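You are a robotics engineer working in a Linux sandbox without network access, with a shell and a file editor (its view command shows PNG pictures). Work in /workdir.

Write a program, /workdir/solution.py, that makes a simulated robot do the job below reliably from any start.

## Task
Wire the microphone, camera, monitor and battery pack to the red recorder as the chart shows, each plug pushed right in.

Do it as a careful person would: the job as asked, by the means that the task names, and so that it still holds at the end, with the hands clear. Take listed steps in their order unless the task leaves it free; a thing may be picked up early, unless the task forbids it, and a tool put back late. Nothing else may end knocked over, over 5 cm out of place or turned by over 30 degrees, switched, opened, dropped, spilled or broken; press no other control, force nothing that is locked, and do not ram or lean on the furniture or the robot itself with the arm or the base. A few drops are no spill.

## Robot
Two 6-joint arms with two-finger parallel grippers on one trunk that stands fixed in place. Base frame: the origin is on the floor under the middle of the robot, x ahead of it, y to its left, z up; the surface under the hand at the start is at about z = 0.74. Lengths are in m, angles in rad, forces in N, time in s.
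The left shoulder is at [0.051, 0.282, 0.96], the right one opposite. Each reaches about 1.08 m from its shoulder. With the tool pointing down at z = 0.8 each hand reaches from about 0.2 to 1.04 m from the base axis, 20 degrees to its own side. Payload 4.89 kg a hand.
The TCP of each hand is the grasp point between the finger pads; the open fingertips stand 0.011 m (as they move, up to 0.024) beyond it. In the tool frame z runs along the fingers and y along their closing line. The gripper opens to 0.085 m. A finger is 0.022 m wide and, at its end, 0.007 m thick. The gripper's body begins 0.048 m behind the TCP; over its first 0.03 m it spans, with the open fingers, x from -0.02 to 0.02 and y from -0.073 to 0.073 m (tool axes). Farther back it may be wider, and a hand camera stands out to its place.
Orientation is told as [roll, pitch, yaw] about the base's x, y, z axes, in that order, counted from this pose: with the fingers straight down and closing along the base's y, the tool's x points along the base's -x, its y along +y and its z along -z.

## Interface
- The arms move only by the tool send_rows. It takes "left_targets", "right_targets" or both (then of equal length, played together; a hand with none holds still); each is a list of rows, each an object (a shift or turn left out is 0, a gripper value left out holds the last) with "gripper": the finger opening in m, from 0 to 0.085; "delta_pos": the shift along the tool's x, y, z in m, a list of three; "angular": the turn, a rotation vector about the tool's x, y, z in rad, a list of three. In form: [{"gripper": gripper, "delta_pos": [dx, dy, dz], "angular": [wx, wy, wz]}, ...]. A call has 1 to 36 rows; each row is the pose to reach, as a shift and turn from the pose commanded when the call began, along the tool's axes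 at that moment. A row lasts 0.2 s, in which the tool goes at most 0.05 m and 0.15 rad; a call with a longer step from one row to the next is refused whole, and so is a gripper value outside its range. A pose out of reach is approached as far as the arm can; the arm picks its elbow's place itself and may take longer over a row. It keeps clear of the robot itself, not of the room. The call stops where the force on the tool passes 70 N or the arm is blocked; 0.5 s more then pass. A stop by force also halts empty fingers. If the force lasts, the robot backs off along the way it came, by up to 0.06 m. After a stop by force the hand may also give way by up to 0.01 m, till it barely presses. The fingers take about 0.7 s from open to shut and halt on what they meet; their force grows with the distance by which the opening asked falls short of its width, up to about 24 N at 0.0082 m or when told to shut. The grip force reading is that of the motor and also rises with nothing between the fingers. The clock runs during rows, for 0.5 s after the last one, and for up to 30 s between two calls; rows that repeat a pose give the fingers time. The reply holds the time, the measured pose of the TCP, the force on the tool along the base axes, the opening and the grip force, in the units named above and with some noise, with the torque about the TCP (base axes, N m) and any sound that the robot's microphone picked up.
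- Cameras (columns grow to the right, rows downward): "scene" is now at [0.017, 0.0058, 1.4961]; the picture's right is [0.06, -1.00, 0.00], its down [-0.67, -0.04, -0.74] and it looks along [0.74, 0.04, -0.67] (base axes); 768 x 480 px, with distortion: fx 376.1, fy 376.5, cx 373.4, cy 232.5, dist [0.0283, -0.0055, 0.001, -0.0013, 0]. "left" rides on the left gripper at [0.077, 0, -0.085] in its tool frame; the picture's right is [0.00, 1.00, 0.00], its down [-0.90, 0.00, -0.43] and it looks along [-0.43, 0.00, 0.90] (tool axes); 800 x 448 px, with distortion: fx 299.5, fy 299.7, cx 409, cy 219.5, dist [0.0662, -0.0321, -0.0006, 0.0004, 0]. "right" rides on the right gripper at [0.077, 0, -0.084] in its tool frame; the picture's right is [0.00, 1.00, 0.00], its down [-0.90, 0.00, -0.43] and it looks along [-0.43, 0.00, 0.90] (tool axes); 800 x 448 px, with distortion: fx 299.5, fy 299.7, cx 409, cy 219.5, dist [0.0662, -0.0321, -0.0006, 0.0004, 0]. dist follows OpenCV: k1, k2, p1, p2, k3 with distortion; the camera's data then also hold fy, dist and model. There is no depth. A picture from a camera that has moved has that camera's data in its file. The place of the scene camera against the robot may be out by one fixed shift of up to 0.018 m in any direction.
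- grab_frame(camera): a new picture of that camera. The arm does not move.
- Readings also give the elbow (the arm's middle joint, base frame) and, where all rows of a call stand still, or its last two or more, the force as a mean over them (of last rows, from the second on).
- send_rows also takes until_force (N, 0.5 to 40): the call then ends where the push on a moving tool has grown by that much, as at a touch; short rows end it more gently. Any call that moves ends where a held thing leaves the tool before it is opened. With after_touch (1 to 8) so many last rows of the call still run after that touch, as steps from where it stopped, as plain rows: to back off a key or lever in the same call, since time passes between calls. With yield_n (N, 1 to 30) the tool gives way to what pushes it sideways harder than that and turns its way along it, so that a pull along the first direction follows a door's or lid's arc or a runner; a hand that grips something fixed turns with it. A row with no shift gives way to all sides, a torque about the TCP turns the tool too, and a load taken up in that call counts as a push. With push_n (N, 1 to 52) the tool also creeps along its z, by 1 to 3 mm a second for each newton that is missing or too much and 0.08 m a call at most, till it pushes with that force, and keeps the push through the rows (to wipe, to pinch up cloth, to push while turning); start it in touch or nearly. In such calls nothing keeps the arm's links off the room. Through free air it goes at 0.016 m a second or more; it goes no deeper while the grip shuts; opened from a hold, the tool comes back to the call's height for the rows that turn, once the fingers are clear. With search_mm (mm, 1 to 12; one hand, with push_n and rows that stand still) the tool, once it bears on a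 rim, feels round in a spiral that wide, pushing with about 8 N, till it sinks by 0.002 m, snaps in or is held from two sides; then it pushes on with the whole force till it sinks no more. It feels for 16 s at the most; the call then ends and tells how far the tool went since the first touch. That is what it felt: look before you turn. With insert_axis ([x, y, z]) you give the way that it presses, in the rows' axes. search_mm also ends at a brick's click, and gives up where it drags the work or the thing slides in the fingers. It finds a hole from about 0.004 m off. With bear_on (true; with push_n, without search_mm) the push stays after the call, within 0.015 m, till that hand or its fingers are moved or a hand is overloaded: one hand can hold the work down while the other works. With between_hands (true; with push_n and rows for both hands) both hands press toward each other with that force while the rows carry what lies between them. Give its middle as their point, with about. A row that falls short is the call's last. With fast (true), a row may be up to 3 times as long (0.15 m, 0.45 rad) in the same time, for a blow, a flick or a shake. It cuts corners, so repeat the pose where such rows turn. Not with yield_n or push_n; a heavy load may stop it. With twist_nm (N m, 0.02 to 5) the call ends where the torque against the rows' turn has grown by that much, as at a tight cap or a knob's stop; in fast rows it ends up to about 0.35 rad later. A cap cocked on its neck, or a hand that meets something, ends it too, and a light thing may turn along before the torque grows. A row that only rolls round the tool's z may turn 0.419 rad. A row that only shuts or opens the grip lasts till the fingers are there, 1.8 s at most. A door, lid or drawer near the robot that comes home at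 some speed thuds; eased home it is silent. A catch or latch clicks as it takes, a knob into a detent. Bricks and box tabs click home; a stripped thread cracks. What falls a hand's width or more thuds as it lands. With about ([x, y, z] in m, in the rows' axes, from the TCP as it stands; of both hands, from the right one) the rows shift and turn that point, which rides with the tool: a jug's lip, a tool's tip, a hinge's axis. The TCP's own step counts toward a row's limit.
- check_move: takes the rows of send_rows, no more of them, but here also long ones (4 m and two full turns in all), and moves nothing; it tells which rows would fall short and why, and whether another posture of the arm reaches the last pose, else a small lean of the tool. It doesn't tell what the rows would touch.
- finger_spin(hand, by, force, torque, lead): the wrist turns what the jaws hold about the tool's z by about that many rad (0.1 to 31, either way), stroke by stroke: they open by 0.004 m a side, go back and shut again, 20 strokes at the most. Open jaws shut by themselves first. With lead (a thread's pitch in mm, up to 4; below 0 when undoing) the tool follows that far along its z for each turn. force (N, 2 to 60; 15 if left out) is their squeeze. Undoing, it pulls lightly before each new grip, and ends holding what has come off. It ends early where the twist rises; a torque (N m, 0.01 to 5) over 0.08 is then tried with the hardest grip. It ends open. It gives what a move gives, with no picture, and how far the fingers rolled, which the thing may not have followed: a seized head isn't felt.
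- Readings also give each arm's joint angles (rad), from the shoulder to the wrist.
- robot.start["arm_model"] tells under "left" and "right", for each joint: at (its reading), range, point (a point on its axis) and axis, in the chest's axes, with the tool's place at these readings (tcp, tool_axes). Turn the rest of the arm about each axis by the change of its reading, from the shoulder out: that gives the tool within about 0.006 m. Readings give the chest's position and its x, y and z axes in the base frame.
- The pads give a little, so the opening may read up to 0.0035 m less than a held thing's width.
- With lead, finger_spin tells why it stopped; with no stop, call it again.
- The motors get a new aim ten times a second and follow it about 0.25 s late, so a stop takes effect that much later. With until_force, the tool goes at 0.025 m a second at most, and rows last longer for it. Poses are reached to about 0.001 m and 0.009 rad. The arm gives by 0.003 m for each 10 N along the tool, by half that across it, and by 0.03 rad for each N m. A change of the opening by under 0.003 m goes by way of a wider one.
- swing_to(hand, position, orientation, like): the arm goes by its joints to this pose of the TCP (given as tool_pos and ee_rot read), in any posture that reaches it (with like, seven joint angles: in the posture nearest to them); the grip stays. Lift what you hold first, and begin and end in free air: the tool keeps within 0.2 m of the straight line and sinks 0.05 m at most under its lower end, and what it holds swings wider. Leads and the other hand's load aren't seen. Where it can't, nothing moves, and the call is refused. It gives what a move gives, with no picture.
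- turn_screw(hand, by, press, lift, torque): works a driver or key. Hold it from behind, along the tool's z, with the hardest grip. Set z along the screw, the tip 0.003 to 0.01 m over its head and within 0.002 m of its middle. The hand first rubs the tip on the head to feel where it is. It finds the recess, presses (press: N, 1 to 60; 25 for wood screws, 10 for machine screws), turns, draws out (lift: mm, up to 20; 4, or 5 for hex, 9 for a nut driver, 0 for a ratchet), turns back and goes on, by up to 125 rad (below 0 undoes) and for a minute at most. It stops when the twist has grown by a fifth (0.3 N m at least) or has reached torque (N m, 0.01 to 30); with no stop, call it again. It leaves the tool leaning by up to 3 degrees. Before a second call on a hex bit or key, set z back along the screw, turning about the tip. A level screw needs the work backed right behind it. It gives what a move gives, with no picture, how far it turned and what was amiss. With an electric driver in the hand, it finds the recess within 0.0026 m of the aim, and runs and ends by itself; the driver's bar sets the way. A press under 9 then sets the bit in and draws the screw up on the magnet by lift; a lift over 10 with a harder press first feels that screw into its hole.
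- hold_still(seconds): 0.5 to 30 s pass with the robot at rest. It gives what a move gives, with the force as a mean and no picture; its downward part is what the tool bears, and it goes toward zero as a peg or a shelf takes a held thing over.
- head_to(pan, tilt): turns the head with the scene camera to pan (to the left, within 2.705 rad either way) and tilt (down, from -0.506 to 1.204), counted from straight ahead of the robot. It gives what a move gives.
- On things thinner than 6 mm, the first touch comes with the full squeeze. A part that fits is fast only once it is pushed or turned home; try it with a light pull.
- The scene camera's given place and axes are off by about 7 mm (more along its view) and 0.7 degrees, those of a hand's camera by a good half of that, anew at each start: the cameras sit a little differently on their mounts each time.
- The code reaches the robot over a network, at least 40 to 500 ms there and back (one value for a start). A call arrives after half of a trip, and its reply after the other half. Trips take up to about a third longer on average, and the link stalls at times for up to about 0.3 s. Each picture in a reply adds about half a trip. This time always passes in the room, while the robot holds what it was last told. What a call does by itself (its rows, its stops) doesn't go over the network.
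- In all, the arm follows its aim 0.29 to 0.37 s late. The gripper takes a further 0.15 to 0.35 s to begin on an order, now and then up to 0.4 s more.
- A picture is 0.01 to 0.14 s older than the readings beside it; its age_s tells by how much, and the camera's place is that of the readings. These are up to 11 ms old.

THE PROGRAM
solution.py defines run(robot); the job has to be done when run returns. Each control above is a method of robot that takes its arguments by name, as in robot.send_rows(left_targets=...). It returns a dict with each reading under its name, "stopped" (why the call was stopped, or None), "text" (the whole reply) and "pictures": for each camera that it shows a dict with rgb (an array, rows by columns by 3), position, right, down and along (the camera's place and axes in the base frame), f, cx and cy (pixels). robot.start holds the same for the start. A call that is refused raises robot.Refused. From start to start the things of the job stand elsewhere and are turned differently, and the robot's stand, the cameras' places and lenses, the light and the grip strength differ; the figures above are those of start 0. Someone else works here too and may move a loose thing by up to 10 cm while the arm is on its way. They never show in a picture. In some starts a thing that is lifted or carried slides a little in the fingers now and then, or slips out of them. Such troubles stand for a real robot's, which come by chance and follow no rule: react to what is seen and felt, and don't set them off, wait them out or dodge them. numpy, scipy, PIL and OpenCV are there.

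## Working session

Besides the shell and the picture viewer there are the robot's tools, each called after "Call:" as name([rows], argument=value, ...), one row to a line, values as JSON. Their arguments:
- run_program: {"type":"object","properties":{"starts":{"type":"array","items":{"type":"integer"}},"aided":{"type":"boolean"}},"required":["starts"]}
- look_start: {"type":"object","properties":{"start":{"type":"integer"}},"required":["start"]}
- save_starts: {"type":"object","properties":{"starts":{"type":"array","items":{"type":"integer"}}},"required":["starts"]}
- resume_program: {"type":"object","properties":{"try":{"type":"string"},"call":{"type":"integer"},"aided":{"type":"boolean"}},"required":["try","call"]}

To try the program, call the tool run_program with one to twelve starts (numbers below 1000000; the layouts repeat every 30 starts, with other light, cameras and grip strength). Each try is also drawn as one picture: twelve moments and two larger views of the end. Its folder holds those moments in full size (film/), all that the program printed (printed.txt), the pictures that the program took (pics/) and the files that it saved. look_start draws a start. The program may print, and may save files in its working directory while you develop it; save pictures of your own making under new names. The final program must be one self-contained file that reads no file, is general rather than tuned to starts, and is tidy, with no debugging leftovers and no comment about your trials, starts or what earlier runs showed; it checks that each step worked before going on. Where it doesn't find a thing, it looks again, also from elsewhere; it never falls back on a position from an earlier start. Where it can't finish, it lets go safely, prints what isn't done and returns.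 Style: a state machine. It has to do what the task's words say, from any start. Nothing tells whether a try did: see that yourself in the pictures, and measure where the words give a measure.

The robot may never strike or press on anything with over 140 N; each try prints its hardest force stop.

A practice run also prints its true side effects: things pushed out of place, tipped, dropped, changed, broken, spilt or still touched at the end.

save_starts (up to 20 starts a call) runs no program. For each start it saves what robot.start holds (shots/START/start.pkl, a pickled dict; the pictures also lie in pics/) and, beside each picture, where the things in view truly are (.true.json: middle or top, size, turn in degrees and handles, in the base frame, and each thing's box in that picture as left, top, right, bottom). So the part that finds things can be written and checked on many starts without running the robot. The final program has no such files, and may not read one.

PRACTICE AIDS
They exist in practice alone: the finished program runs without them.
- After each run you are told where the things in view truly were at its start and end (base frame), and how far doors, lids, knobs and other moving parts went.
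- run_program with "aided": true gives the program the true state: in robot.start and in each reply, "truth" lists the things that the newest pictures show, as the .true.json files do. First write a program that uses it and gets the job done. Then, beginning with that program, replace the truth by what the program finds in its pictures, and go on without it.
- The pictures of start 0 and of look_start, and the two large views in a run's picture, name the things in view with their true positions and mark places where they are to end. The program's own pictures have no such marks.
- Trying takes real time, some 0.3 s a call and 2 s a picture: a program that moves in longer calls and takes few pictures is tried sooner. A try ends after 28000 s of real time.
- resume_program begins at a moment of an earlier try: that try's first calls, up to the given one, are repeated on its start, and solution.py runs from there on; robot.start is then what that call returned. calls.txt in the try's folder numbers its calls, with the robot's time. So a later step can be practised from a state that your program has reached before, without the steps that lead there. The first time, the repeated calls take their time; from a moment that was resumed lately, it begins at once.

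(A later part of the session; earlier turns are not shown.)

View /workdir/view/a.png

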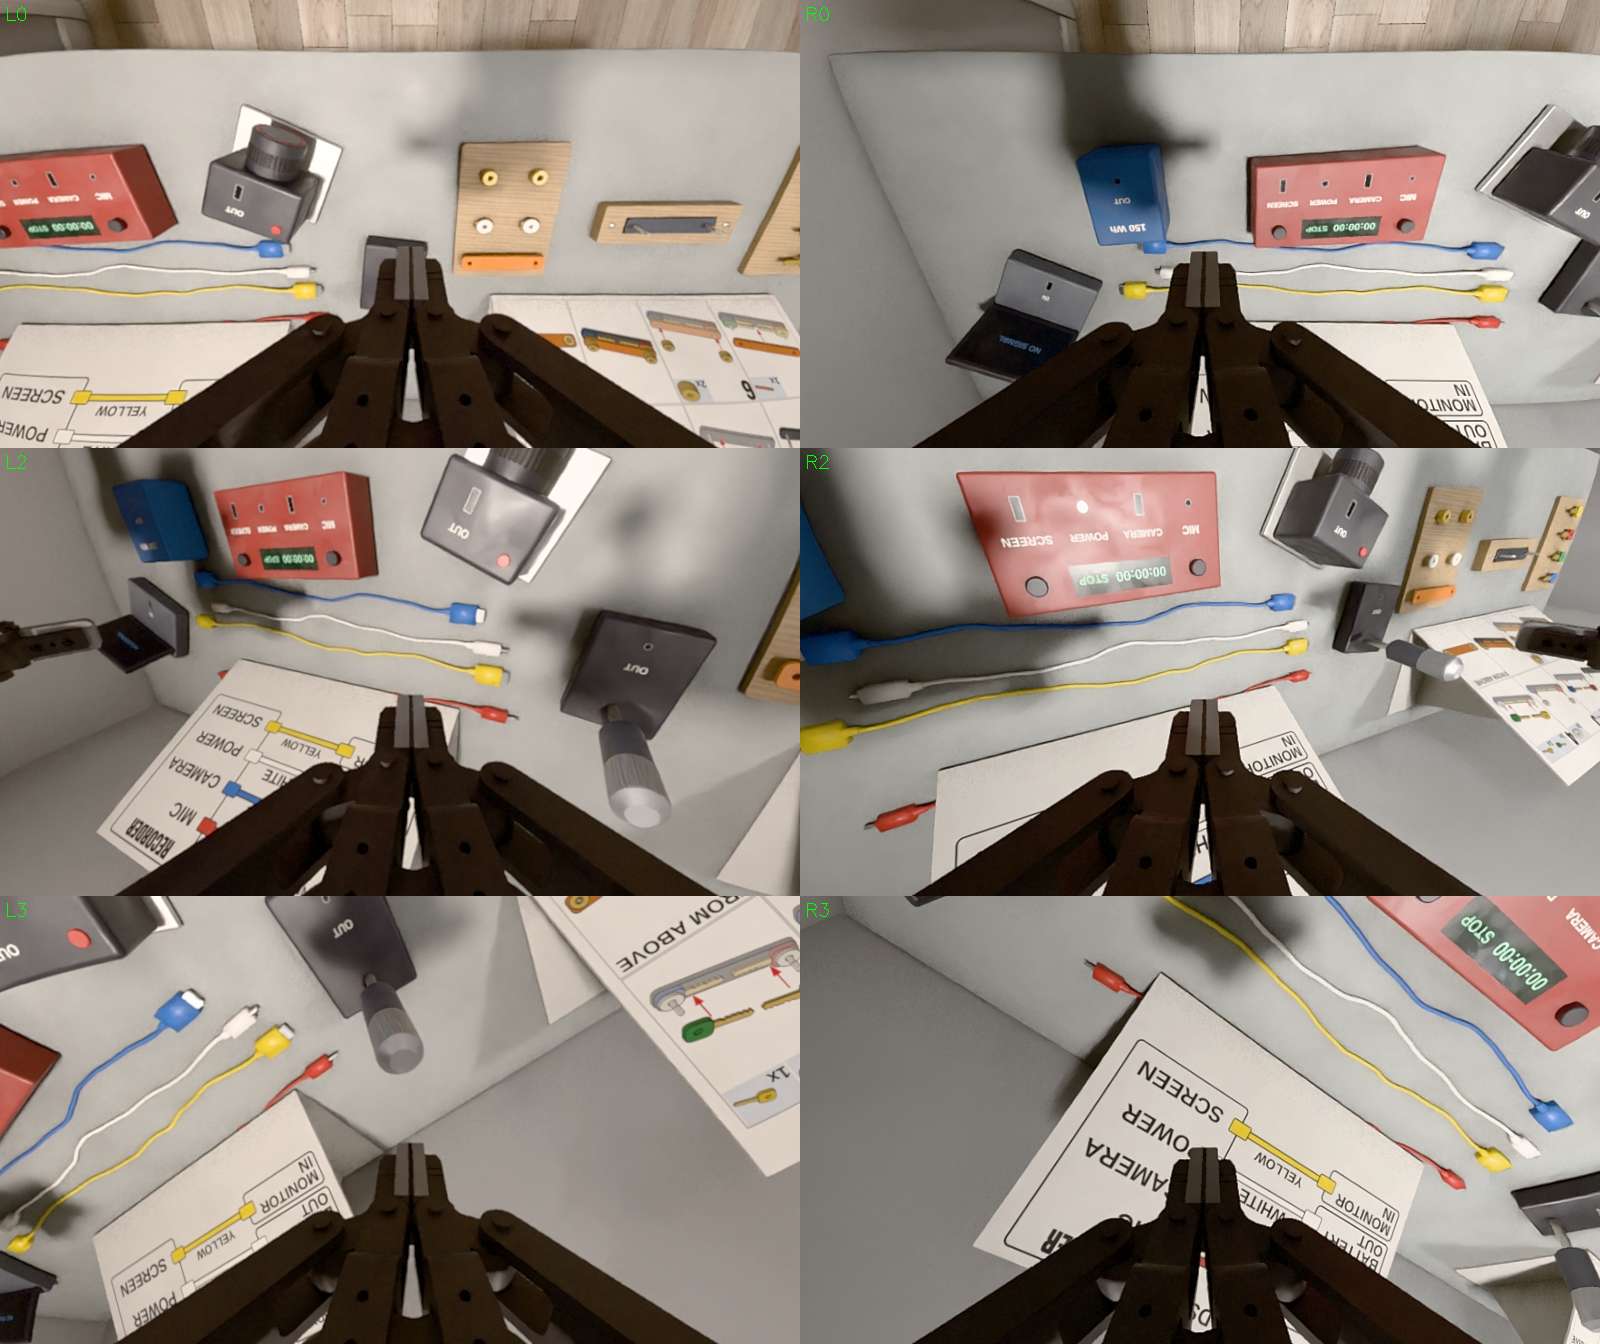

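Call:
run_program(starts=[42,43,44,45,46,47,48,49,50], aided=true)

```text
start 42: the program ran to its end; ended at 18 s after 18 calls; force stops 0; side effects: none; picture: runs/012_start42/film.png
truly, at the start (base frame, m): red lead middle [0.949, 0.091, 0.744]; red plug middle [0.992, 0.346, 0.746], turned -10.0 degrees; red plug middle [0.906, -0.165, 0.746], turned -9.0 degrees; blue lead middle [0.798, -0.026, 0.743]; blue plug middle [0.781, 0.196, 0.746], turned 4.0 degrees; blue plug middle [0.815, -0.248, 0.746], turned 4.0 degrees; white lead middle [0.845, -0.023, 0.743]; white plug middle [0.833, 0.205, 0.746], turned 3.0 degrees; white plug middle [0.855, -0.25, 0.746], turned 3.0 degrees; yellow lead middle [0.89, -0.015, 0.743]; yellow plug middle [0.89, 0.242, 0.746], turned 0.0 degrees; yellow plug middle [0.89, -0.272, 0.746], turned 0.0 degrees; battery pack middle [0.672, -0.216, 0.771], turned -73.0 degrees; camera middle [0.681, 0.257, 0.781], turned -90.0 degrees; thumb nut middle [0.715, 0.48, 0.753], turned -90.0 degrees; microphone middle [0.831, 0.357, 0.82], turned -80.0 degrees
truly, at the end (base frame, m): red lead middle [0.949, 0.091, 0.744]; red plug middle [0.992, 0.346, 0.746], turned -10.0 degrees; red plug middle [0.906, -0.165, 0.746], turned -9.0 degrees; blue lead middle [0.798, -0.026, 0.743]; blue plug middle [0.781, 0.196, 0.746], turned 4.0 degrees; blue plug middle [0.815, -0.248, 0.746], turned 4.0 degrees; white lead middle [0.845, -0.023, 0.743]; white plug middle [0.833, 0.205, 0.746], turned 3.0 degrees; white plug middle [0.855, -0.25, 0.746], turned 3.0 degrees; yellow lead middle [0.89, -0.015, 0.743]; yellow plug middle [0.89, 0.242, 0.746], turned 0.0 degrees; yellow plug middle [0.89,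 -0.272, 0.746], turned 0.0 degrees; camera middle [0.681, 0.257, 0.781], turned -90.0 degrees; battery pack middle [0.672, -0.216, 0.771], turned -73.0 degrees; microphone middle [0.831, 0.357, 0.82], turned -80.0 degrees; thumb nut middle [0.715, 0.48, 0.753], turned -90.0 degrees
T 4052 4169

start 43: the program ran to its end; ended at 18 s after 18 calls; force stops 0; side effects: none; picture: runs/012_start43/film.png
truly, at the start (base frame, m): red lead middle [1.046, -0.013, 0.744]; red plug middle [1.038, 0.247, 0.746], turned 2.0 degrees; red plug middle [1.056, -0.272, 0.746], turned 0.0 degrees; blue lead middle [0.874, -0.011, 0.743]; blue plug middle [0.85, 0.21, 0.746], turned 6.0 degrees; blue plug middle [0.898, -0.233, 0.746], turned 6.0 degrees; white lead middle [0.947, 0.033, 0.743]; white plug middle [0.94, 0.261, 0.746], turned 2.0 degrees; white plug middle [0.953, -0.195, 0.746], turned 2.0 degrees; yellow lead middle [0.99, -0.015, 0.743]; yellow plug middle [0.99, 0.242, 0.746], turned 0.0 degrees; yellow plug middle [0.99, -0.272, 0.746], turned 0.0 degrees; battery pack middle [0.795, -0.27, 0.771], turned -108.0 degrees; recorder middle [0.787, -0.047, 0.767], turned -82.0 degrees
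truly, at the end (base frame, m): red lead middle [1.046, -0.013, 0.744]; red plug middle [1.038, 0.247, 0.746], turned 2.0 degrees; red plug middle [1.056, -0.272, 0.746], turned 0.0 degrees; blue lead middle [0.874, -0.011, 0.743]; blue plug middle [0.85, 0.21, 0.746], turned 6.0 degrees; blue plug middle [0.898, -0.233, 0.746], turned 6.0 degrees; white lead middle [0.947, 0.033, 0.743]; white plug middle [0.94, 0.261, 0.746], turned 2.0 degrees; white plug middle [0.953, -0.195, 0.746], turned 2.0 degrees; yellow lead middle [0.99, -0.015, 0.743]; yellow plug middle [0.99, 0.242, 0.746], turned 0.0 degrees; yellow plug middle [0.99, -0.272, 0.746], turned 0.0 degrees; battery pack middle [0.795, -0.27, 0.771], turned -108.0 degrees; camera middle [0.76, 0.21, 0.781], turned -91.0 degrees; microphone middle [0.864, 0.361, 0.82], turned -72.0 degrees; thumb nut middle [0.815, 0.48, 0.753], turned -90.0 degrees
T 4100 4220

start 44: the program ran to its end; ended at 18 s after 18 calls; force stops 0; side effects: none; picture: runs/012_start44/film.png
truly, at the start (base frame, m): red lead middle [0.943, -0.115, 0.744]; red plug middle [0.934, 0.144, 0.746], turned 2.0 degrees; red plug middle [0.954, -0.374, 0.749], turned 0.0 degrees; blue lead middle [0.82, -0.125, 0.743]; blue plug middle [0.82, 0.097, 0.746], turned 0.0 degrees; blue plug middle [0.82, -0.347, 0.746], turned 0.0 degrees; white lead middle [0.855, -0.105, 0.743]; white plug middle [0.855, 0.123, 0.746], turned 0.0 degrees; white plug middle [0.855, -0.333, 0.746], turned 0.0 degrees; yellow lead middle [0.89, -0.098, 0.743]; yellow plug middle [0.891, 0.16, 0.746], turned 0.0 degrees; yellow plug middle [0.889, -0.355, 0.746], turned 0.0 degrees; battery pack middle [0.692, -0.329, 0.771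], turned -88.0 degrees; recorder middle [0.73, -0.114, 0.767], turned -90.0 degrees; camera middle [0.715, 0.155, 0.781], turned -126.0 degrees; thumb nut middle [0.715, 0.38, 0.753], turned -90.0 degrees
truly, at the end (base frame, m): red lead middle [0.943, -0.115, 0.744]; red plug middle [0.934, 0.144, 0.746], turned 2.0 degrees; red plug middle [0.954, -0.374, 0.749], turned 0.0 degrees; blue lead middle [0.82, -0.125, 0.743]; blue plug middle [0.82, 0.097, 0.746], turned 0.0 degrees; blue plug middle [0.82, -0.347, 0.746], turned 0.0 degrees; white lead middle [0.855, -0.105, 0.743]; white plug middle [0.855, 0.123, 0.746], turned 0.0 degrees; white plug middle [0.855, -0.333, 0.746], turned 0.0 degrees; yellow lead middle [0.89, -0.098, 0.743]; yellow plug middle [0.891, 0.16, 0.746], turned 0.0 degrees; yellow plug middle [0.889, -0.355, 0.746], turned 0.0 degrees; battery pack middle [0.692, -0.329, 0.771], turned -88.0 degrees; thumb nut middle [0.715, 0.38, 0.753], turned -90.0 degrees; white spacer middle [0.78, 0.38, 0.757], turned -90.0 degrees; thumb nut middle [0.715, 0.44, 0.753], turned -90.0 degrees
T 4098 4209

start 45: the program ran to its end; ended at 25 s after 18 calls; force stops 0; side effects: none; picture: runs/012_start45/film.png
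truly, at the start (base frame, m): red lead middle [0.936, -0.011, 0.743]; red plug middle [0.944, 0.249, 0.746], turned -2.0 degrees; red plug middle [0.928, -0.271, 0.746], turned -2.0 degrees; blue lead middle [0.803, -0.096, 0.743]; blue plug middle [0.805, 0.127, 0.746], turned 0.0 degrees; blue plug middle [0.802, -0.319, 0.746], turned 0.0 degrees; white lead middle [0.828, -0.006, 0.743]; white plug middle [0.849, 0.221, 0.746], turned -5.0 degrees; white plug middle [0.833, -0.233, 0.746], turned 8.0 degrees; yellow lead middle [0.89, -0.015, 0.743]; yellow plug middle [0.89, 0.242, 0.746], turned 0.0 degrees; yellow plug middle [0.89, -0.272, 0.746], turned 0.0 degrees; camera middle [0.71, 0.202, 0.781], turned -106.0 degrees; battery pack middle [0.708, -0.226, 0.771], turned -117.0 degrees; recorder middle [0.737, -0.04, 0.767], turned -87.0 degrees; thumb nut middle [0.715, 0.48, 0.753], turned -90.0 degrees
truly, at the end (base frame, m): red lead middle [0.936, -0.011, 0.743]; red plug middle [0.944, 0.249, 0.746], turned -2.0 degrees; red plug middle [0.928, -0.271, 0.746], turned -2.0 degrees; blue lead middle [0.803, -0.096, 0.743]; blue plug middle [0.805, 0.127, 0.746], turned 0.0 degrees; blue plug middle [0.802, -0.319, 0.746], turned 0.0 degrees; white lead middle [0.828, -0.006, 0.743]; white plug middle [0.849, 0.221, 0.746], turned -5.0 degrees; white plug middle [0.833, -0.233, 0.746], turned 8.0 degrees; yellow lead middle [0.89, -0.015, 0.743]; yellow plug middle [0.89, 0.242, 0.746], turned 0.0 degrees; yellow plug middle [0.89, -0.272, 0.746], turned 0.0 degrees; battery pack middle [0.708, -0.226, 0.771], turned -117.0 degrees; camera middle [0.71, 0.202, 0.781], turned -106.0 degrees; microphone middle [0.831, 0.351, 0.82], turned -75.0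 degrees; monitor middle [0.769, -0.459, 0.795], turned -85.0 degrees
T 4100 4222

start 46: the program ran to its end; ended at 20 s after 18 calls; force stops 0; side effects: none; picture: runs/012_start46/film.png
truly, at the start (base frame, m): red lead middle [0.958, -0.021, 0.745]; red plug middle [0.938, 0.237, 0.746], turned 4.0 degrees; red plug middle [0.979, -0.278, 0.746], turned 5.0 degrees; blue lead middle [0.798, 0.002, 0.743]; blue plug middle [0.782, 0.224, 0.746], turned 4.0 degrees; blue plug middle [0.814, -0.22, 0.746], turned 4.0 degrees; white lead middle [0.84, -0.011, 0.743]; white plug middle [0.829, 0.217, 0.746], turned 3.0 degrees; white plug middle [0.85, -0.238, 0.746], turned 3.0 degrees; yellow lead middle [0.89, -0.015, 0.743]; yellow plug middle [0.89, 0.242, 0.746], turned 0.0 degrees; yellow plug middle [0.89, -0.272, 0.746], turned 0.0 degrees; battery pack middle [0.711, -0.233, 0.771], turned -69.0 degrees; camera middle [0.677, 0.193, 0.781], turned -104.0 degrees; monitor middle [0.882, -0.39, 0.795], turned -84.0 degrees; recorder middle [0.686, -0.033, 0.767], turned -79.0 degrees
truly, at the end (base frame, m): red lead middle [0.958, -0.021, 0.745]; red plug middle [0.938, 0.237, 0.746], turned 4.0 degrees; red plug middle [0.979, -0.278, 0.746], turned 5.0 degrees; blue lead middle [0.798, 0.002, 0.743]; blue plug middle [0.782, 0.224, 0.746], turned 4.0 degrees; blue plug middle [0.814, -0.22, 0.746], turned 4.0 degrees; white lead middle [0.84, -0.011, 0.743]; white plug middle [0.829, 0.217, 0.746], turned 3.0 degrees; white plug middle [0.85, -0.238, 0.746], turned 3.0 degrees; yellow lead middle [0.89, -0.015, 0.743]; yellow plug middle [0.89, 0.242, 0.746], turned 0.0 degrees; yellow plug middle [0.89, -0.272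, 0.746], turned 0.0 degrees; battery pack middle [0.711, -0.233, 0.771], turned -69.0 degrees; camera middle [0.677, 0.193, 0.781], turned -104.0 degrees; microphone middle [0.804, 0.353, 0.82], turned -93.0 degrees; thumb nut middle [0.715, 0.48, 0.753], turned -90.0 degrees
T 4052 4171

start 47: the program ran to its end; ended at 16 s after 18 calls; force stops 0; side effects: none; picture: runs/012_start47/film.png
truly, at the start (base frame, m): red lead middle [1.017, -0.058, 0.746]; red plug middle [1.012, 0.203, 0.746], turned 1.0 degrees; red plug middle [1.02, -0.319, 0.746], turned 1.0 degrees; blue lead middle [0.87, -0.075, 0.743]; blue plug middle [0.87, 0.147, 0.746], turned 0.0 degrees; blue plug middle [0.87, -0.297, 0.746], turned 0.0 degrees; white lead middle [0.905, -0.055, 0.743]; white plug middle [0.905, 0.173, 0.746], turned 0.0 degrees; white plug middle [0.905, -0.283, 0.746], turned 0.0 degrees; yellow lead middle [0.94, -0.065, 0.743]; yellow plug middle [0.94, 0.192, 0.746], turned 0.0 degrees; yellow plug middle [0.94, -0.322, 0.746], turned 0.0 degrees; battery pack middle [0.727, -0.31, 0.771], turned -114.0 degrees; camera middle [0.768, 0.24, 0.781], turned -100.0 degrees; recorder middle [0.772, -0.056, 0.767], turned -85.0 degrees; thumb nut middle [0.765, 0.43, 0.753], turned -90.0 degrees
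truly, at the end (base frame, m): red plug middle [1.012, 0.203, 0.746], turned 1.0 degrees; red plug middle [1.02, -0.319, 0.746], turned 1.0 degrees; blue lead middle [0.87, -0.075, 0.743]; blue plug middle [0.87, 0.147, 0.746], turned 0.0 degrees; blue plug middle [0.87, -0.297, 0.746], turned 0.0 degrees; white lead middle [0.905, -0.055, 0.743]; white plug middle [0.905, 0.173, 0.746], turned 0.0 degrees; white plug middle [0.905, -0.283, 0.746], turned 0.0 degrees; yellow lead middle [0.94, -0.065, 0.743]; yellow plug middle [0.94, 0.192, 0.746], turned 0.0 degrees; yellow plug middle [0.94, -0.322, 0.746], turned 0.0 degrees; battery pack middle [0.727, -0.31, 0.771], turned -114.0 degrees; camera middle [0.768, 0.24, 0.781], turned -100.0 degrees; thumb nut middle [0.765, 0.43, 0.753], turned -90.0 degrees; white spacer middle [0.83, 0.43, 0.757], turned -90.0 degrees; thumb nut middle [0.765, 0.49, 0.753], turned -90.0 degrees
T 4052 4171

start 48: the program ran to its end; ended at 25 s after 18 calls; force stops 0; side effects: none; picture: runs/012_start48/film.png
truly, at the start (base frame, m): red lead middle [0.921, -0.011, 0.743]; red plug middle [0.908, 0.249, 0.746], turned 3.0 degrees; red plug middle [0.934, -0.27, 0.746], turned 3.0 degrees; blue lead middle [0.81, -0.056, 0.744]; blue plug middle [0.789, 0.166, 0.746], turned 10.0 degrees; blue plug middle [0.809, -0.278, 0.746], turned -1.0 degrees; white lead middle [0.814, 0.051, 0.743]; white plug middle [0.832, 0.278, 0.746], turned -5.0 degrees; white plug middle [0.795, -0.175, 0.746], turned -5.0 degrees; yellow lead middle [0.894, 0.094, 0.743]; yellow plug middle [0.907, 0.35, 0.746], turned -7.0 degrees; yellow plug middle [0.891, -0.164, 0.746], turned -2.0 degrees; battery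 pack middle [0.648, -0.26, 0.771], turned -90.0 degrees; camera middle [0.722, 0.194, 0.781], turned -112.0 degrees; microphone middle [0.77, 0.369, 0.82], turned -96.0 degrees; recorder middle [0.721, -0.03, 0.767], turned -97.0 degrees
truly, at the end (base frame, m): red lead middle [0.921, -0.011, 0.743]; red plug middle [0.908, 0.249, 0.746], turned 3.0 degrees; red plug middle [0.934, -0.27, 0.746], turned 3.0 degrees; blue lead middle [0.81, -0.056, 0.744]; blue plug middle [0.789, 0.166, 0.746], turned 10.0 degrees; blue plug middle [0.809, -0.278, 0.746], turned -1.0 degrees; white lead middle [0.814, 0.051, 0.743]; white plug middle [0.832, 0.278, 0.746], turned -5.0 degrees; white plug middle [0.795, -0.175, 0.746], turned -5.0 degrees; yellow lead middle [0.894, 0.094, 0.743]; yellow plug middle [0.907, 0.35, 0.746], turned -7.0 degrees; yellow plug middle [0.891, -0.164, 0.746], turned -2.0 degrees; battery pack middle [0.648, -0.26, 0.771], turned -90.0 degrees; microphone middle [0.77, 0.369, 0.82], turned -96.0 degrees; camera middle [0.722, 0.194, 0.781], turned -112.0 degrees; thumb nut middle [0.715, 0.48, 0.753], turned -90.0 degrees
T 4166 4258

start 49: the program ran to its end; ended at 19 s after 18 calls; force stops 0; side effects: none; picture: runs/012_start49/film.png
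truly, at the start (base frame, m): red lead middle [0.958, -0.067, 0.745]; red plug middle [0.966, 0.193, 0.746], turned -1.0 degrees; red plug middle [0.951, -0.326, 0.748], turned -4.0 degrees; blue lead middle [0.812, -0.066, 0.743]; blue plug middle [0.809, 0.157, 0.746], turned 1.0 degrees; blue plug middle [0.815, -0.288, 0.746], turned 1.0 degrees; white lead middle [0.857, -0.074, 0.743]; white plug middle [0.857, 0.154, 0.746], turned 0.0 degrees; white plug middle [0.856, -0.302, 0.746], turned 0.0 degrees; yellow lead middle [0.89, -0.065, 0.743]; yellow plug middle [0.89, 0.192, 0.746], turned 0.0 degrees; yellow plug middle [0.89, -0.322, 0.746], turned 0.0 degrees; camera middle [0.713, 0.182, 0.781], turned -77.0 degrees; battery pack middle [0.677, -0.272, 0.771], turned -63.0 degrees; thumb nut middle [0.715, 0.43, 0.753], turned -90.0 degrees; monitor middle [0.841, -0.429, 0.795], turned -92.0 degrees
truly, at the end (base frame, m): red lead middle [0.958, -0.067, 0.745]; red plug middle [0.966, 0.193, 0.746], turned -1.0 degrees; red plug middle [0.951, -0.326, 0.748], turned -4.0 degrees; blue lead middle [0.812, -0.066, 0.743]; blue plug middle [0.809, 0.157, 0.746], turned 1.0 degrees; blue plug middle [0.815, -0.288, 0.746], turned 1.0 degrees; white lead middle [0.857, -0.074, 0.743]; white plug middle [0.857, 0.154, 0.746], turned 0.0 degrees; white plug middle [0.856, -0.302, 0.746], turned 0.0 degrees; yellow lead middle [0.89, -0.065, 0.743]; yellow plug middle [0.89, 0.192, 0.746], turned 0.0 degrees; yellow plug middle [0.89, -0.322, 0.746], turned 0.0 degrees; battery pack middle [0.677, -0.272, 0.771], turned -63.0 degrees; camera middle [0.713, 0.182, 0.781], turned -77.0 degrees; thumb nut middle [0.715, 0.43, 0.753], turned -90.0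 degrees; white spacer middle [0.78, 0.43, 0.757], turned -90.0 degrees
T 4052 4171

start 50: the program ran to its end; ended at 18 s after 18 calls; force stops 0; side effects: none; picture: runs/012_start50/film.png
truly, at the start (base frame, m): red lead middle [0.925, -0.005, 0.743]; red plug middle [0.925, 0.255, 0.746], turned 0.0 degrees; red plug middle [0.925, -0.265, 0.746], turned 0.0 degrees; blue lead middle [0.8, 0.012, 0.743]; blue plug middle [0.811, 0.234, 0.746], turned -3.0 degrees; blue plug middle [0.79, -0.211, 0.746], turned -3.0 degrees; white lead middle [0.855, -0.005, 0.743]; white plug middle [0.855, 0.223, 0.746], turned 0.0 degrees; white plug middle [0.855, -0.233, 0.746], turned 0.0 degrees; yellow lead middle [0.89, -0.015, 0.743]; yellow plug middle [0.89, 0.242, 0.746], turned 0.0 degrees; yellow plug middle [0.89, -0.272, 0.746], turned 0.0 degrees; battery pack middle [0.688, -0.267, 0.771], turned -65.0 degrees; camera middle [0.663, 0.276, 0.781], turned -88.0 degrees; recorder middle [0.728, -0.02, 0.767], turned -95.0 degrees; thumb nut middle [0.715, 0.48, 0.753], turned -90.0 degrees
truly, at the end (base frame, m): red lead middle [0.925, -0.005, 0.743]; red plug middle [0.925, 0.255, 0.746], turned 0.0 degrees; red plug middle [0.925, -0.265, 0.746], turned 0.0 degrees; blue lead middle [0.8, 0.012, 0.743]; blue plug middle [0.811, 0.234, 0.746], turned -3.0 degrees; blue plug middle [0.79, -0.211, 0.746], turned -3.0 degrees; white lead middle [0.855, -0.005, 0.743]; white plug middle [0.855, 0.223, 0.746], turned 0.0 degrees; white plug middle [0.855, -0.233, 0.746], turned 0.0 degrees; yellow lead middle [0.89, -0.015, 0.743]; yellow plug middle [0.89, 0.242, 0.746], turned 0.0 degrees; yellow plug middle [0.89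, -0.272, 0.746], turned 0.0 degrees; camera middle [0.663, 0.276, 0.781], turned -88.0 degrees; battery pack middle [0.688, -0.267, 0.771], turned -65.0 degrees; thumb nut middle [0.715, 0.48, 0.753], turned -90.0 degrees; white spacer middle [0.78, 0.48, 0.757], turned -90.0 degrees
T 4101 4217
```

Call:
run_program(starts=[51,52,53,54,55,56,57,58,59], aided=true)

```text
start 51: the program ran to its end; ended at 17 s after 18 calls; force stops 0; side effects: none; picture: runs/013_start51/film.png
truly, at the start (base frame, m): red lead middle [0.964, -0.017, 0.746]; red plug middle [0.954, 0.243, 0.746], turned 1.0 degrees; red plug middle [0.971, -0.277, 0.748], turned 1.0 degrees; blue lead middle [0.818, -0.008, 0.743]; blue plug middle [0.82, 0.215, 0.746], turned -1.0 degrees; blue plug middle [0.815, -0.23, 0.746], turned -1.0 degrees; white lead middle [0.855, -0.005, 0.743]; white plug middle [0.855, 0.223, 0.746], turned 0.0 degrees; white plug middle [0.855, -0.233, 0.746], turned 0.0 degrees; yellow lead middle [0.892, -0.022, 0.743]; yellow plug middle [0.893, 0.235, 0.746], turned 0.0 degrees; yellow plug middle [0.893, -0.28, 0.746], turned 0.0 degrees; battery pack middle [0.673, -0.25, 0.771], turned -78.0 degrees; monitor middle [0.878, -0.402, 0.795], turned -111.0 degrees; recorder middle [0.716, -0.015, 0.767], turned -87.0 degrees
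truly, at the end (base frame, m): red plug middle [0.954, 0.243, 0.746], turned 1.0 degrees; red plug middle [0.971, -0.277, 0.748], turned 1.0 degrees; blue lead middle [0.818, -0.008, 0.743]; blue plug middle [0.82, 0.215, 0.746], turned -1.0 degrees; blue plug middle [0.815, -0.23, 0.746], turned -1.0 degrees; white lead middle [0.855, -0.005, 0.743]; white plug middle [0.855, 0.223, 0.746], turned 0.0 degrees; white plug middle [0.855, -0.233, 0.746], turned 0.0 degrees; yellow lead middle [0.892, -0.022, 0.743]; yellow plug middle [0.893, 0.235, 0.746], turned 0.0 degrees; yellow plug middle [0.893, -0.28, 0.746], turned 0.0 degrees; battery pack middle [0.673, -0.25, 0.771], turned -78.0 degrees; camera middle [0.708, 0.187, 0.781], turned -54.0 degrees; microphone middle [0.815, 0.351, 0.82], turned -115.0 degrees; thumb nut middle [0.715, 0.48, 0.753], turned -90.0 degrees; white spacer middle [0.78, 0.48, 0.757], turned -90.0 degrees
T 4393 4501

start 52: the program ran to its end; ended at 17 s after 18 calls; force stops 0; side effects: none; picture: runs/013_start52/film.png
truly, at the start (base frame, m): red lead middle [0.974, 0.059, 0.743]; red plug middle [0.984, 0.318, 0.746], turned -2.0 degrees; red plug middle [0.963, -0.201, 0.746], turned -2.0 degrees; blue lead middle [0.856, -0.009, 0.743]; blue plug middle [0.855, 0.213, 0.746], turned 0.0 degrees; blue plug middle [0.857, -0.232, 0.746], turned 0.0 degrees; white lead middle [0.898, -0.031, 0.743]; white plug middle [0.898, 0.197, 0.746], turned 0.0 degrees; white plug middle [0.898, -0.259, 0.746], turned 0.0 degrees; yellow lead middle [0.94, -0.015, 0.743]; yellow plug middle [0.94, 0.242, 0.746], turned 0.0 degrees; yellow plug middle [0.94, -0.272, 0.746], turned 0.0 degrees; battery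 pack middle [0.773, -0.256, 0.771], turned -100.0 degrees; recorder middle [0.769, -0.042, 0.767], turned -93.0 degrees; camera middle [0.728, 0.173, 0.781], turned -81.0 degrees
truly, at the end (base frame, m): red lead middle [0.974, 0.059, 0.743]; red plug middle [0.984, 0.318, 0.746], turned -2.0 degrees; red plug middle [0.963, -0.201, 0.746], turned -2.0 degrees; blue lead middle [0.856, -0.009, 0.743]; blue plug middle [0.855, 0.213, 0.746], turned 0.0 degrees; blue plug middle [0.857, -0.232, 0.746], turned 0.0 degrees; white lead middle [0.898, -0.031, 0.743]; white plug middle [0.898, 0.197, 0.746], turned 0.0 degrees; white plug middle [0.898, -0.259, 0.746], turned 0.0 degrees; yellow lead middle [0.94, -0.015, 0.743]; yellow plug middle [0.94, 0.242, 0.746], turned 0.0 degrees; yellow plug middle [0.94, -0.272, 0.746], turned 0.0 degrees; battery pack middle [0.773, -0.256, 0.771], turned -100.0 degrees; camera middle [0.728, 0.173, 0.781], turned -81.0 degrees; microphone middle [0.841, 0.322, 0.82], turned -70.0 degrees; thumb nut middle [0.765, 0.48, 0.753], turned -90.0 degrees
T 4452 4537

start 53: the program ran to its end; ended at 16 s after 18 calls; force stops 0; side effects: none; picture: runs/013_start53/film.png
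truly, at the start (base frame, m): red lead middle [0.991, -0.054, 0.744]; red plug middle [1.003, 0.204, 0.747], turned -2.0 degrees; red plug middle [0.982, -0.312, 0.749], turned 1.0 degrees; blue lead middle [0.836, -0.068, 0.743]; blue plug middle [0.843, 0.154, 0.746], turned -2.0 degrees; blue plug middle [0.828, -0.291, 0.746], turned -2.0 degrees; white lead middle [0.896, -0.053, 0.743]; white plug middle [0.906, 0.174, 0.746], turned -3.0 degrees; white plug middle [0.885, -0.281, 0.746], turned -3.0 degrees; yellow lead middle [0.94, -0.065, 0.743]; yellow plug middle [0.94, 0.192, 0.746], turned 0.0 degrees; yellow plug middle [0.94, -0.322, 0.746], turned 0.0 degrees; battery pack middle [0.727, -0.312, 0.771], turned -118.0 degrees; monitor middle [0.902, -0.46, 0.795], turned -96.0 degrees; camera middle [0.719, 0.249, 0.781], turned -95.0 degrees; recorder middle [0.756, -0.047, 0.768], turned -65.0 degrees
truly, at the end (base frame, m): red lead middle [0.991, -0.054, 0.744]; red plug middle [1.003, 0.204, 0.747], turned -2.0 degrees; red plug middle [0.982, -0.312, 0.749], turned 1.0 degrees; blue lead middle [0.836, -0.068, 0.743]; blue plug middle [0.843, 0.154, 0.746], turned -2.0 degrees; blue plug middle [0.828, -0.291, 0.746], turned -2.0 degrees; white lead middle [0.896, -0.053, 0.743]; white plug middle [0.906, 0.174, 0.746], turned -3.0 degrees; white plug middle [0.885, -0.281, 0.746], turned -3.0 degrees; yellow lead middle [0.94, -0.065, 0.743]; yellow plug middle [0.94, 0.192, 0.746], turned 0.0 degrees; yellow plug middle [0.94, -0.322, 0.746], turned 0.0 degrees; battery pack middle [0.727, -0.312, 0.771], turned -118.0 degrees; camera middle [0.719, 0.249, 0.781], turned -95.0 degrees; thumb nut middle [0.765, 0.43, 0.753], turned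 -90.0 degrees; microphone middle [0.864, 0.313, 0.82], turned -64.0 degrees
T 4322 4448

start 54: the program ran to its end; ended at 22 s after 18 calls; force stops 0; side effects: none; picture: runs/013_start54/film.png
truly, at the start (base frame, m): red lead middle [1.003, -0.102, 0.745]; red plug middle [1.02, 0.158, 0.746], turned -7.0 degrees; red plug middle [0.989, -0.36, 0.746], turned 4.0 degrees; blue lead middle [0.856, -0.076, 0.743]; blue plug middle [0.863, 0.146, 0.746], turned -2.0 degrees; blue plug middle [0.849, -0.298, 0.746], turned -2.0 degrees; white lead middle [0.905, -0.105, 0.743]; white plug middle [0.905, 0.123, 0.746], turned 0.0 degrees; white plug middle [0.905, -0.333, 0.746], turned 0.0 degrees; yellow lead middle [0.94, -0.115, 0.743]; yellow plug middle [0.94, 0.142, 0.746], turned 0.0 degrees; yellow plug middle [0.94, -0.372, 0.746], turned 0.0 degrees; camera middle [0.75, 0.182, 0.781], turned -65.0 degrees; battery pack middle [0.776, -0.427, 0.771], turned -98.0 degrees; thumb nut middle [0.765, 0.38, 0.753], turned -90.0 degrees; recorder middle [0.775, -0.115, 0.767], turned -90.0 degrees
truly, at the end (base frame, m): red lead middle [1.003, -0.102, 0.745]; red plug middle [1.02, 0.158, 0.746], turned -7.0 degrees; red plug middle [0.989, -0.36, 0.746], turned 4.0 degrees; blue lead middle [0.856, -0.076, 0.743]; blue plug middle [0.863, 0.146, 0.746], turned -2.0 degrees; blue plug middle [0.849, -0.298, 0.746], turned -2.0 degrees; white lead middle [0.905, -0.105, 0.743]; white plug middle [0.905, 0.123, 0.746], turned 0.0 degrees; white plug middle [0.905, -0.333, 0.746], turned 0.0 degrees; yellow lead middle [0.94, -0.115, 0.743]; yellow plug middle [0.94, 0.142, 0.746], turned 0.0 degrees; yellow plug middle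 [0.94, -0.372, 0.746], turned 0.0 degrees; thumb nut middle [0.765, 0.38, 0.753], turned -90.0 degrees; camera middle [0.75, 0.182, 0.781], turned -65.0 degrees; battery pack middle [0.776, -0.427, 0.771], turned -98.0 degrees; thumb nut middle [0.765, 0.44, 0.753], turned -90.0 degrees
T 4321 4456

start 55: the program ran to its end; ended at 18 s after 18 calls; force stops 0; side effects: none; picture: runs/013_start55/film.png
truly, at the start (base frame, m): red lead middle [0.987, -0.176, 0.745]; red plug middle [0.96, 0.08, 0.746], turned 2.0 degrees; red plug middle [1.018, -0.429, 0.746], turned -6.0 degrees; blue lead middle [0.868, -0.111, 0.743]; blue plug middle [0.868, 0.112, 0.746], turned 0.0 degrees; blue plug middle [0.869, -0.333, 0.746], turned 0.0 degrees; white lead middle [0.912, -0.135, 0.743]; white plug middle [0.903, 0.092, 0.746], turned 2.0 degrees; white plug middle [0.92, -0.363, 0.746], turned 2.0 degrees; yellow lead middle [0.968, -0.027, 0.743]; yellow plug middle [0.995, 0.228, 0.746], turned -6.0 degrees; yellow plug middle [0.943, -0.281, 0.746], turned -6.0 degrees; battery pack middle [0.787, -0.31, 0.771], turned -87.0 degrees; recorder middle [0.752, -0.128, 0.767], turned -92.0 degrees; monitor middle [0.909, -0.506, 0.795], turned -80.0 degrees
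truly, at the end (base frame, m): red lead middle [0.987, -0.176, 0.745]; red plug middle [0.96, 0.08, 0.746], turned 2.0 degrees; red plug middle [1.018, -0.429, 0.746], turned -6.0 degrees; blue lead middle [0.868, -0.111, 0.743]; blue plug middle [0.868, 0.112, 0.746], turned 0.0 degrees; white lead middle [0.912, -0.135, 0.743]; white plug middle [0.903, 0.092, 0.746], turned 2.0 degrees; white plug middle [0.92, -0.363, 0.746], turned 2.0 degrees; yellow lead middle [0.968, -0.027, 0.743]; yellow plug middle [0.995, 0.228, 0.746], turned -6.0 degrees; yellow plug middle [0.943, -0.281, 0.746], turned -6.0 degrees; battery pack middle [0.787, -0.31, 0.771], turned -87.0 degrees; thumb nut middle [0.765, 0.38, 0.753], turned -90.0 degrees; thumb nut middle [0.765, 0.44, 0.753], turned -90.0 degrees; white spacer middle [0.83, 0.38, 0.757], turned -90.0 degrees; ribbed beech board middle [0.82, 0.41, 0.748], turned -90.0 degrees
T 4378 4492

start 56: the program ran to its end; ended at 23 s after 18 calls; force stops 0; side effects: none; picture: runs/013_start56/film.png
truly, at the start (base frame, m): red lead middle [1.05, -0.01, 0.744]; red plug middle [1.05, 0.25, 0.747], turned 0.0 degrees; red plug middle [1.059, -0.269, 0.747], turned 11.0 degrees; blue lead middle [0.892, -0.12, 0.743]; blue plug middle [0.912, 0.101, 0.749], turned -8.0 degrees; blue plug middle [0.884, -0.343, 0.746], turned -2.0 degrees; white lead middle [0.881, -0.02, 0.743]; white plug middle [0.909, 0.206, 0.746], turned -8.0 degrees; yellow lead middle [0.99, -0.015, 0.743]; yellow plug middle [0.99, 0.242, 0.746], turned 0.0 degrees; yellow plug middle [0.99, -0.272, 0.746], turned 0.0 degrees; camera middle [0.798, 0.191, 0.781], turned -58.0 degrees; battery pack middle [0.773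, -0.212, 0.771], turned -92.0 degrees; thumb nut middle [0.815, 0.48, 0.753], turned -90.0 degrees; recorder middle [0.798, -0.019, 0.767], turned -84.0 degrees; microphone middle [0.896, 0.353, 0.82], turned -98.0 degrees
truly, at the end (base frame, m): red lead middle [1.05, -0.01, 0.744]; red plug middle [1.05, 0.25, 0.747], turned 0.0 degrees; red plug middle [1.059, -0.269, 0.747], turned 11.0 degrees; blue lead middle [0.892, -0.12, 0.743]; blue plug middle [0.912, 0.101, 0.749], turned -8.0 degrees; blue plug middle [0.884, -0.343, 0.746], turned -2.0 degrees; white lead middle [0.881, -0.02, 0.743]; white plug middle [0.909, 0.206, 0.746], turned -8.0 degrees; yellow lead middle [0.99, -0.015, 0.743]; yellow plug middle [0.99, 0.242, 0.746], turned 0.0 degrees; yellow plug middle [0.99, -0.272, 0.746], turned 0.0 degrees; battery pack middle [0.773, -0.212, 0.771], turned -92.0 degrees; camera middle [0.798, 0.191, 0.781], turned -58.0 degrees; microphone middle [0.896, 0.353, 0.82], turned -98.0 degrees; thumb nut middle [0.815, 0.48, 0.753], turned -90.0 degrees; white spacer middle [0.88, 0.48, 0.757], turned -90.0 degrees
T 4322 4459

start 57: the program ran to its end; ended at 15 s after 18 calls; force stops 0; side effects: none; picture: runs/013_start57/film.png
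truly, at the start (base frame, m): red lead middle [0.951, -0.01, 0.744]; red plug middle [0.938, 0.249, 0.746], turned 3.0 degrees; red plug middle [0.964, -0.269, 0.746], turned 2.0 degrees; blue lead middle [0.82, -0.025, 0.743]; blue plug middle [0.82, 0.197, 0.746], turned 0.0 degrees; blue plug middle [0.82, -0.247, 0.746], turned 0.0 degrees; white lead middle [0.855, -0.005, 0.743]; white plug middle [0.855, 0.223, 0.746], turned 0.0 degrees; white plug middle [0.855, -0.233, 0.746], turned 0.0 degrees; yellow lead middle [0.887, -0.02, 0.743]; yellow plug middle [0.888, 0.238, 0.746], turned 0.0 degrees; yellow plug middle [0.888, -0.277, 0.746], turned 0.0 degrees; camera middle [0.719, 0.267, 0.781], turned -64.0 degrees; battery pack middle [0.735, -0.25, 0.771], turned -92.0 degrees; recorder middle [0.739, -0.023, 0.767], turned -92.0 degrees; microphone middle [0.893, 0.362, 0.82], turned -86.0 degrees
truly, at the end (base frame, m): red lead middle [0.951, -0.01, 0.744]; red plug middle [0.938, 0.249, 0.746], turned 3.0 degrees; red plug middle [0.964, -0.269, 0.746], turned 2.0 degrees; blue lead middle [0.82, -0.025, 0.743]; blue plug middle [0.82, 0.197, 0.746], turned 0.0 degrees; blue plug middle [0.82, -0.247, 0.746], turned 0.0 degrees; white lead middle [0.855, -0.005, 0.743]; white plug middle [0.855, 0.223, 0.746], turned 0.0 degrees; white plug middle [0.855, -0.233, 0.746], turned 0.0 degrees; yellow lead middle [0.887, -0.02, 0.743]; yellow plug middle [0.888, 0.238, 0.746], turned 0.0 degrees; yellow plug middle [0.888, -0.277, 0.746], turned 0.0 degrees; camera middle [0.719, 0.267, 0.781], turned -64.0 degrees; battery pack middle [0.735, -0.25, 0.771], turned -92.0 degrees; thumb nut middle [0.715, 0.48, 0.753], turned -90.0 degrees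; white spacer middle [0.78, 0.48, 0.757], turned -90.0 degrees
T 4385 4491

start 58: the program ran to its end; ended at 18 s after 18 calls; force stops 0; side effects: none; picture: runs/013_start58/film.png
truly, at the start (base frame, m): red lead middle [0.926, 0.007, 0.743]; red plug middle [0.929, 0.267, 0.746], turned -1.0 degrees; red plug middle [0.922, -0.253, 0.746], turned -1.0 degrees; blue lead middle [0.779, -0.075, 0.743]; blue plug middle [0.794, 0.146, 0.746], turned -3.0 degrees; blue plug middle [0.758, -0.296, 0.746], turned -5.0 degrees; white lead middle [0.855, -0.053, 0.743]; white plug middle [0.867, 0.175, 0.746], turned -3.0 degrees; white plug middle [0.843, -0.28, 0.746], turned -3.0 degrees; yellow lead middle [0.889, -0.013, 0.743]; yellow plug middle [0.891, 0.244, 0.746], turned 0.0 degrees; yellow plug middle [0.888, -0.271, 0.746], turned 0.0 degrees; battery pack middle [0.668, -0.329, 0.771], turned -96.0 degrees; camera middle [0.722, 0.27, 0.781], turned -78.0 degrees; monitor middle [0.87, -0.402, 0.795], turned -120.0 degrees; recorder middle [0.725, -0.015, 0.768], turned -90.0 degrees
truly, at the end (base frame, m): red lead middle [0.926, 0.007, 0.743]; red plug middle [0.929, 0.267, 0.746], turned -1.0 degrees; red plug middle [0.922, -0.253, 0.746], turned -1.0 degrees; blue lead middle [0.779, -0.075, 0.743]; blue plug middle [0.794, 0.146, 0.746], turned -3.0 degrees; blue plug middle [0.758, -0.296, 0.746], turned -5.0 degrees; white lead middle [0.855, -0.053, 0.743]; white plug middle [0.867, 0.175, 0.746], turned -3.0 degrees; white plug middle [0.843, -0.28, 0.746], turned -3.0 degrees; yellow lead middle [0.889, -0.013, 0.743]; yellow plug middle [0.891, 0.244, 0.746], turned 0.0 degrees; yellow plug middle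 [0.888, -0.271, 0.746], turned 0.0 degrees; battery pack middle [0.668, -0.329, 0.771], turned -96.0 degrees; camera middle [0.722, 0.27, 0.781], turned -78.0 degrees; thumb nut middle [0.715, 0.48, 0.753], turned -90.0 degrees; white spacer middle [0.78, 0.48, 0.757], turned -90.0 degrees
T 4389 4504

start 59: the program ran to its end; ended at 16 s after 18 calls; force stops 0; side effects: none; picture: runs/013_start59/film.png
truly, at the start (base frame, m): red lead middle [0.954, -0.083, 0.744]; red plug middle [0.916, 0.174, 0.746], turned 8.0 degrees; red plug middle [0.992, -0.339, 0.746], turned 9.0 degrees; blue lead middle [0.748, 0.045, 0.743]; blue plug middle [0.762, 0.267, 0.746], turned -4.0 degrees; blue plug middle [0.733, -0.177, 0.747], turned -4.0 degrees; white lead middle [0.846, -0.024, 0.743]; white plug middle [0.847, 0.204, 0.746], turned 0.0 degrees; white plug middle [0.845, -0.251, 0.746], turned 0.0 degrees; yellow lead middle [0.89, -0.015, 0.743]; yellow plug middle [0.89, 0.242, 0.746], turned 0.0 degrees; yellow plug middle [0.89, -0.272, 0.746], turned 0.0 degrees; camera middle [0.671, 0.236, 0.781], turned -85.0 degrees; microphone middle [0.833, 0.378, 0.82], turned -97.0 degrees; thumb nut middle [0.715, 0.48, 0.753], turned -90.0 degrees; battery pack middle [0.731, -0.27, 0.771], turned -93.0 degrees
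truly, at the end (base frame, m): red lead middle [0.954, -0.083, 0.744]; red plug middle [0.916, 0.174, 0.746], turned 8.0 degrees; red plug middle [0.992, -0.339, 0.746], turned 9.0 degrees; blue lead middle [0.748, 0.045, 0.743]; blue plug middle [0.762, 0.267, 0.746], turned -4.0 degrees; blue plug middle [0.733, -0.177, 0.747], turned -4.0 degrees; white lead middle [0.846, -0.024, 0.743]; white plug middle [0.847, 0.204, 0.746], turned 0.0 degrees; white plug middle [0.845, -0.251, 0.746], turned 0.0 degrees; yellow lead middle [0.89, -0.015, 0.743]; yellow plug middle [0.89, 0.242, 0.746], turned 0.0 degrees; yellow plug middle [0.89, -0.272, 0.746], turned 0.0 degrees; camera middle [0.671, 0.236, 0.781], turned -85.0 degrees; battery pack middle [0.731, -0.27, 0.771], turned -93.0 degrees; microphone middle [0.833, 0.378, 0.82], turned -97.0 degrees; thumb nut middle [0.715, 0.48, 0.753], turned -90.0 degrees
T 4322 4444
```

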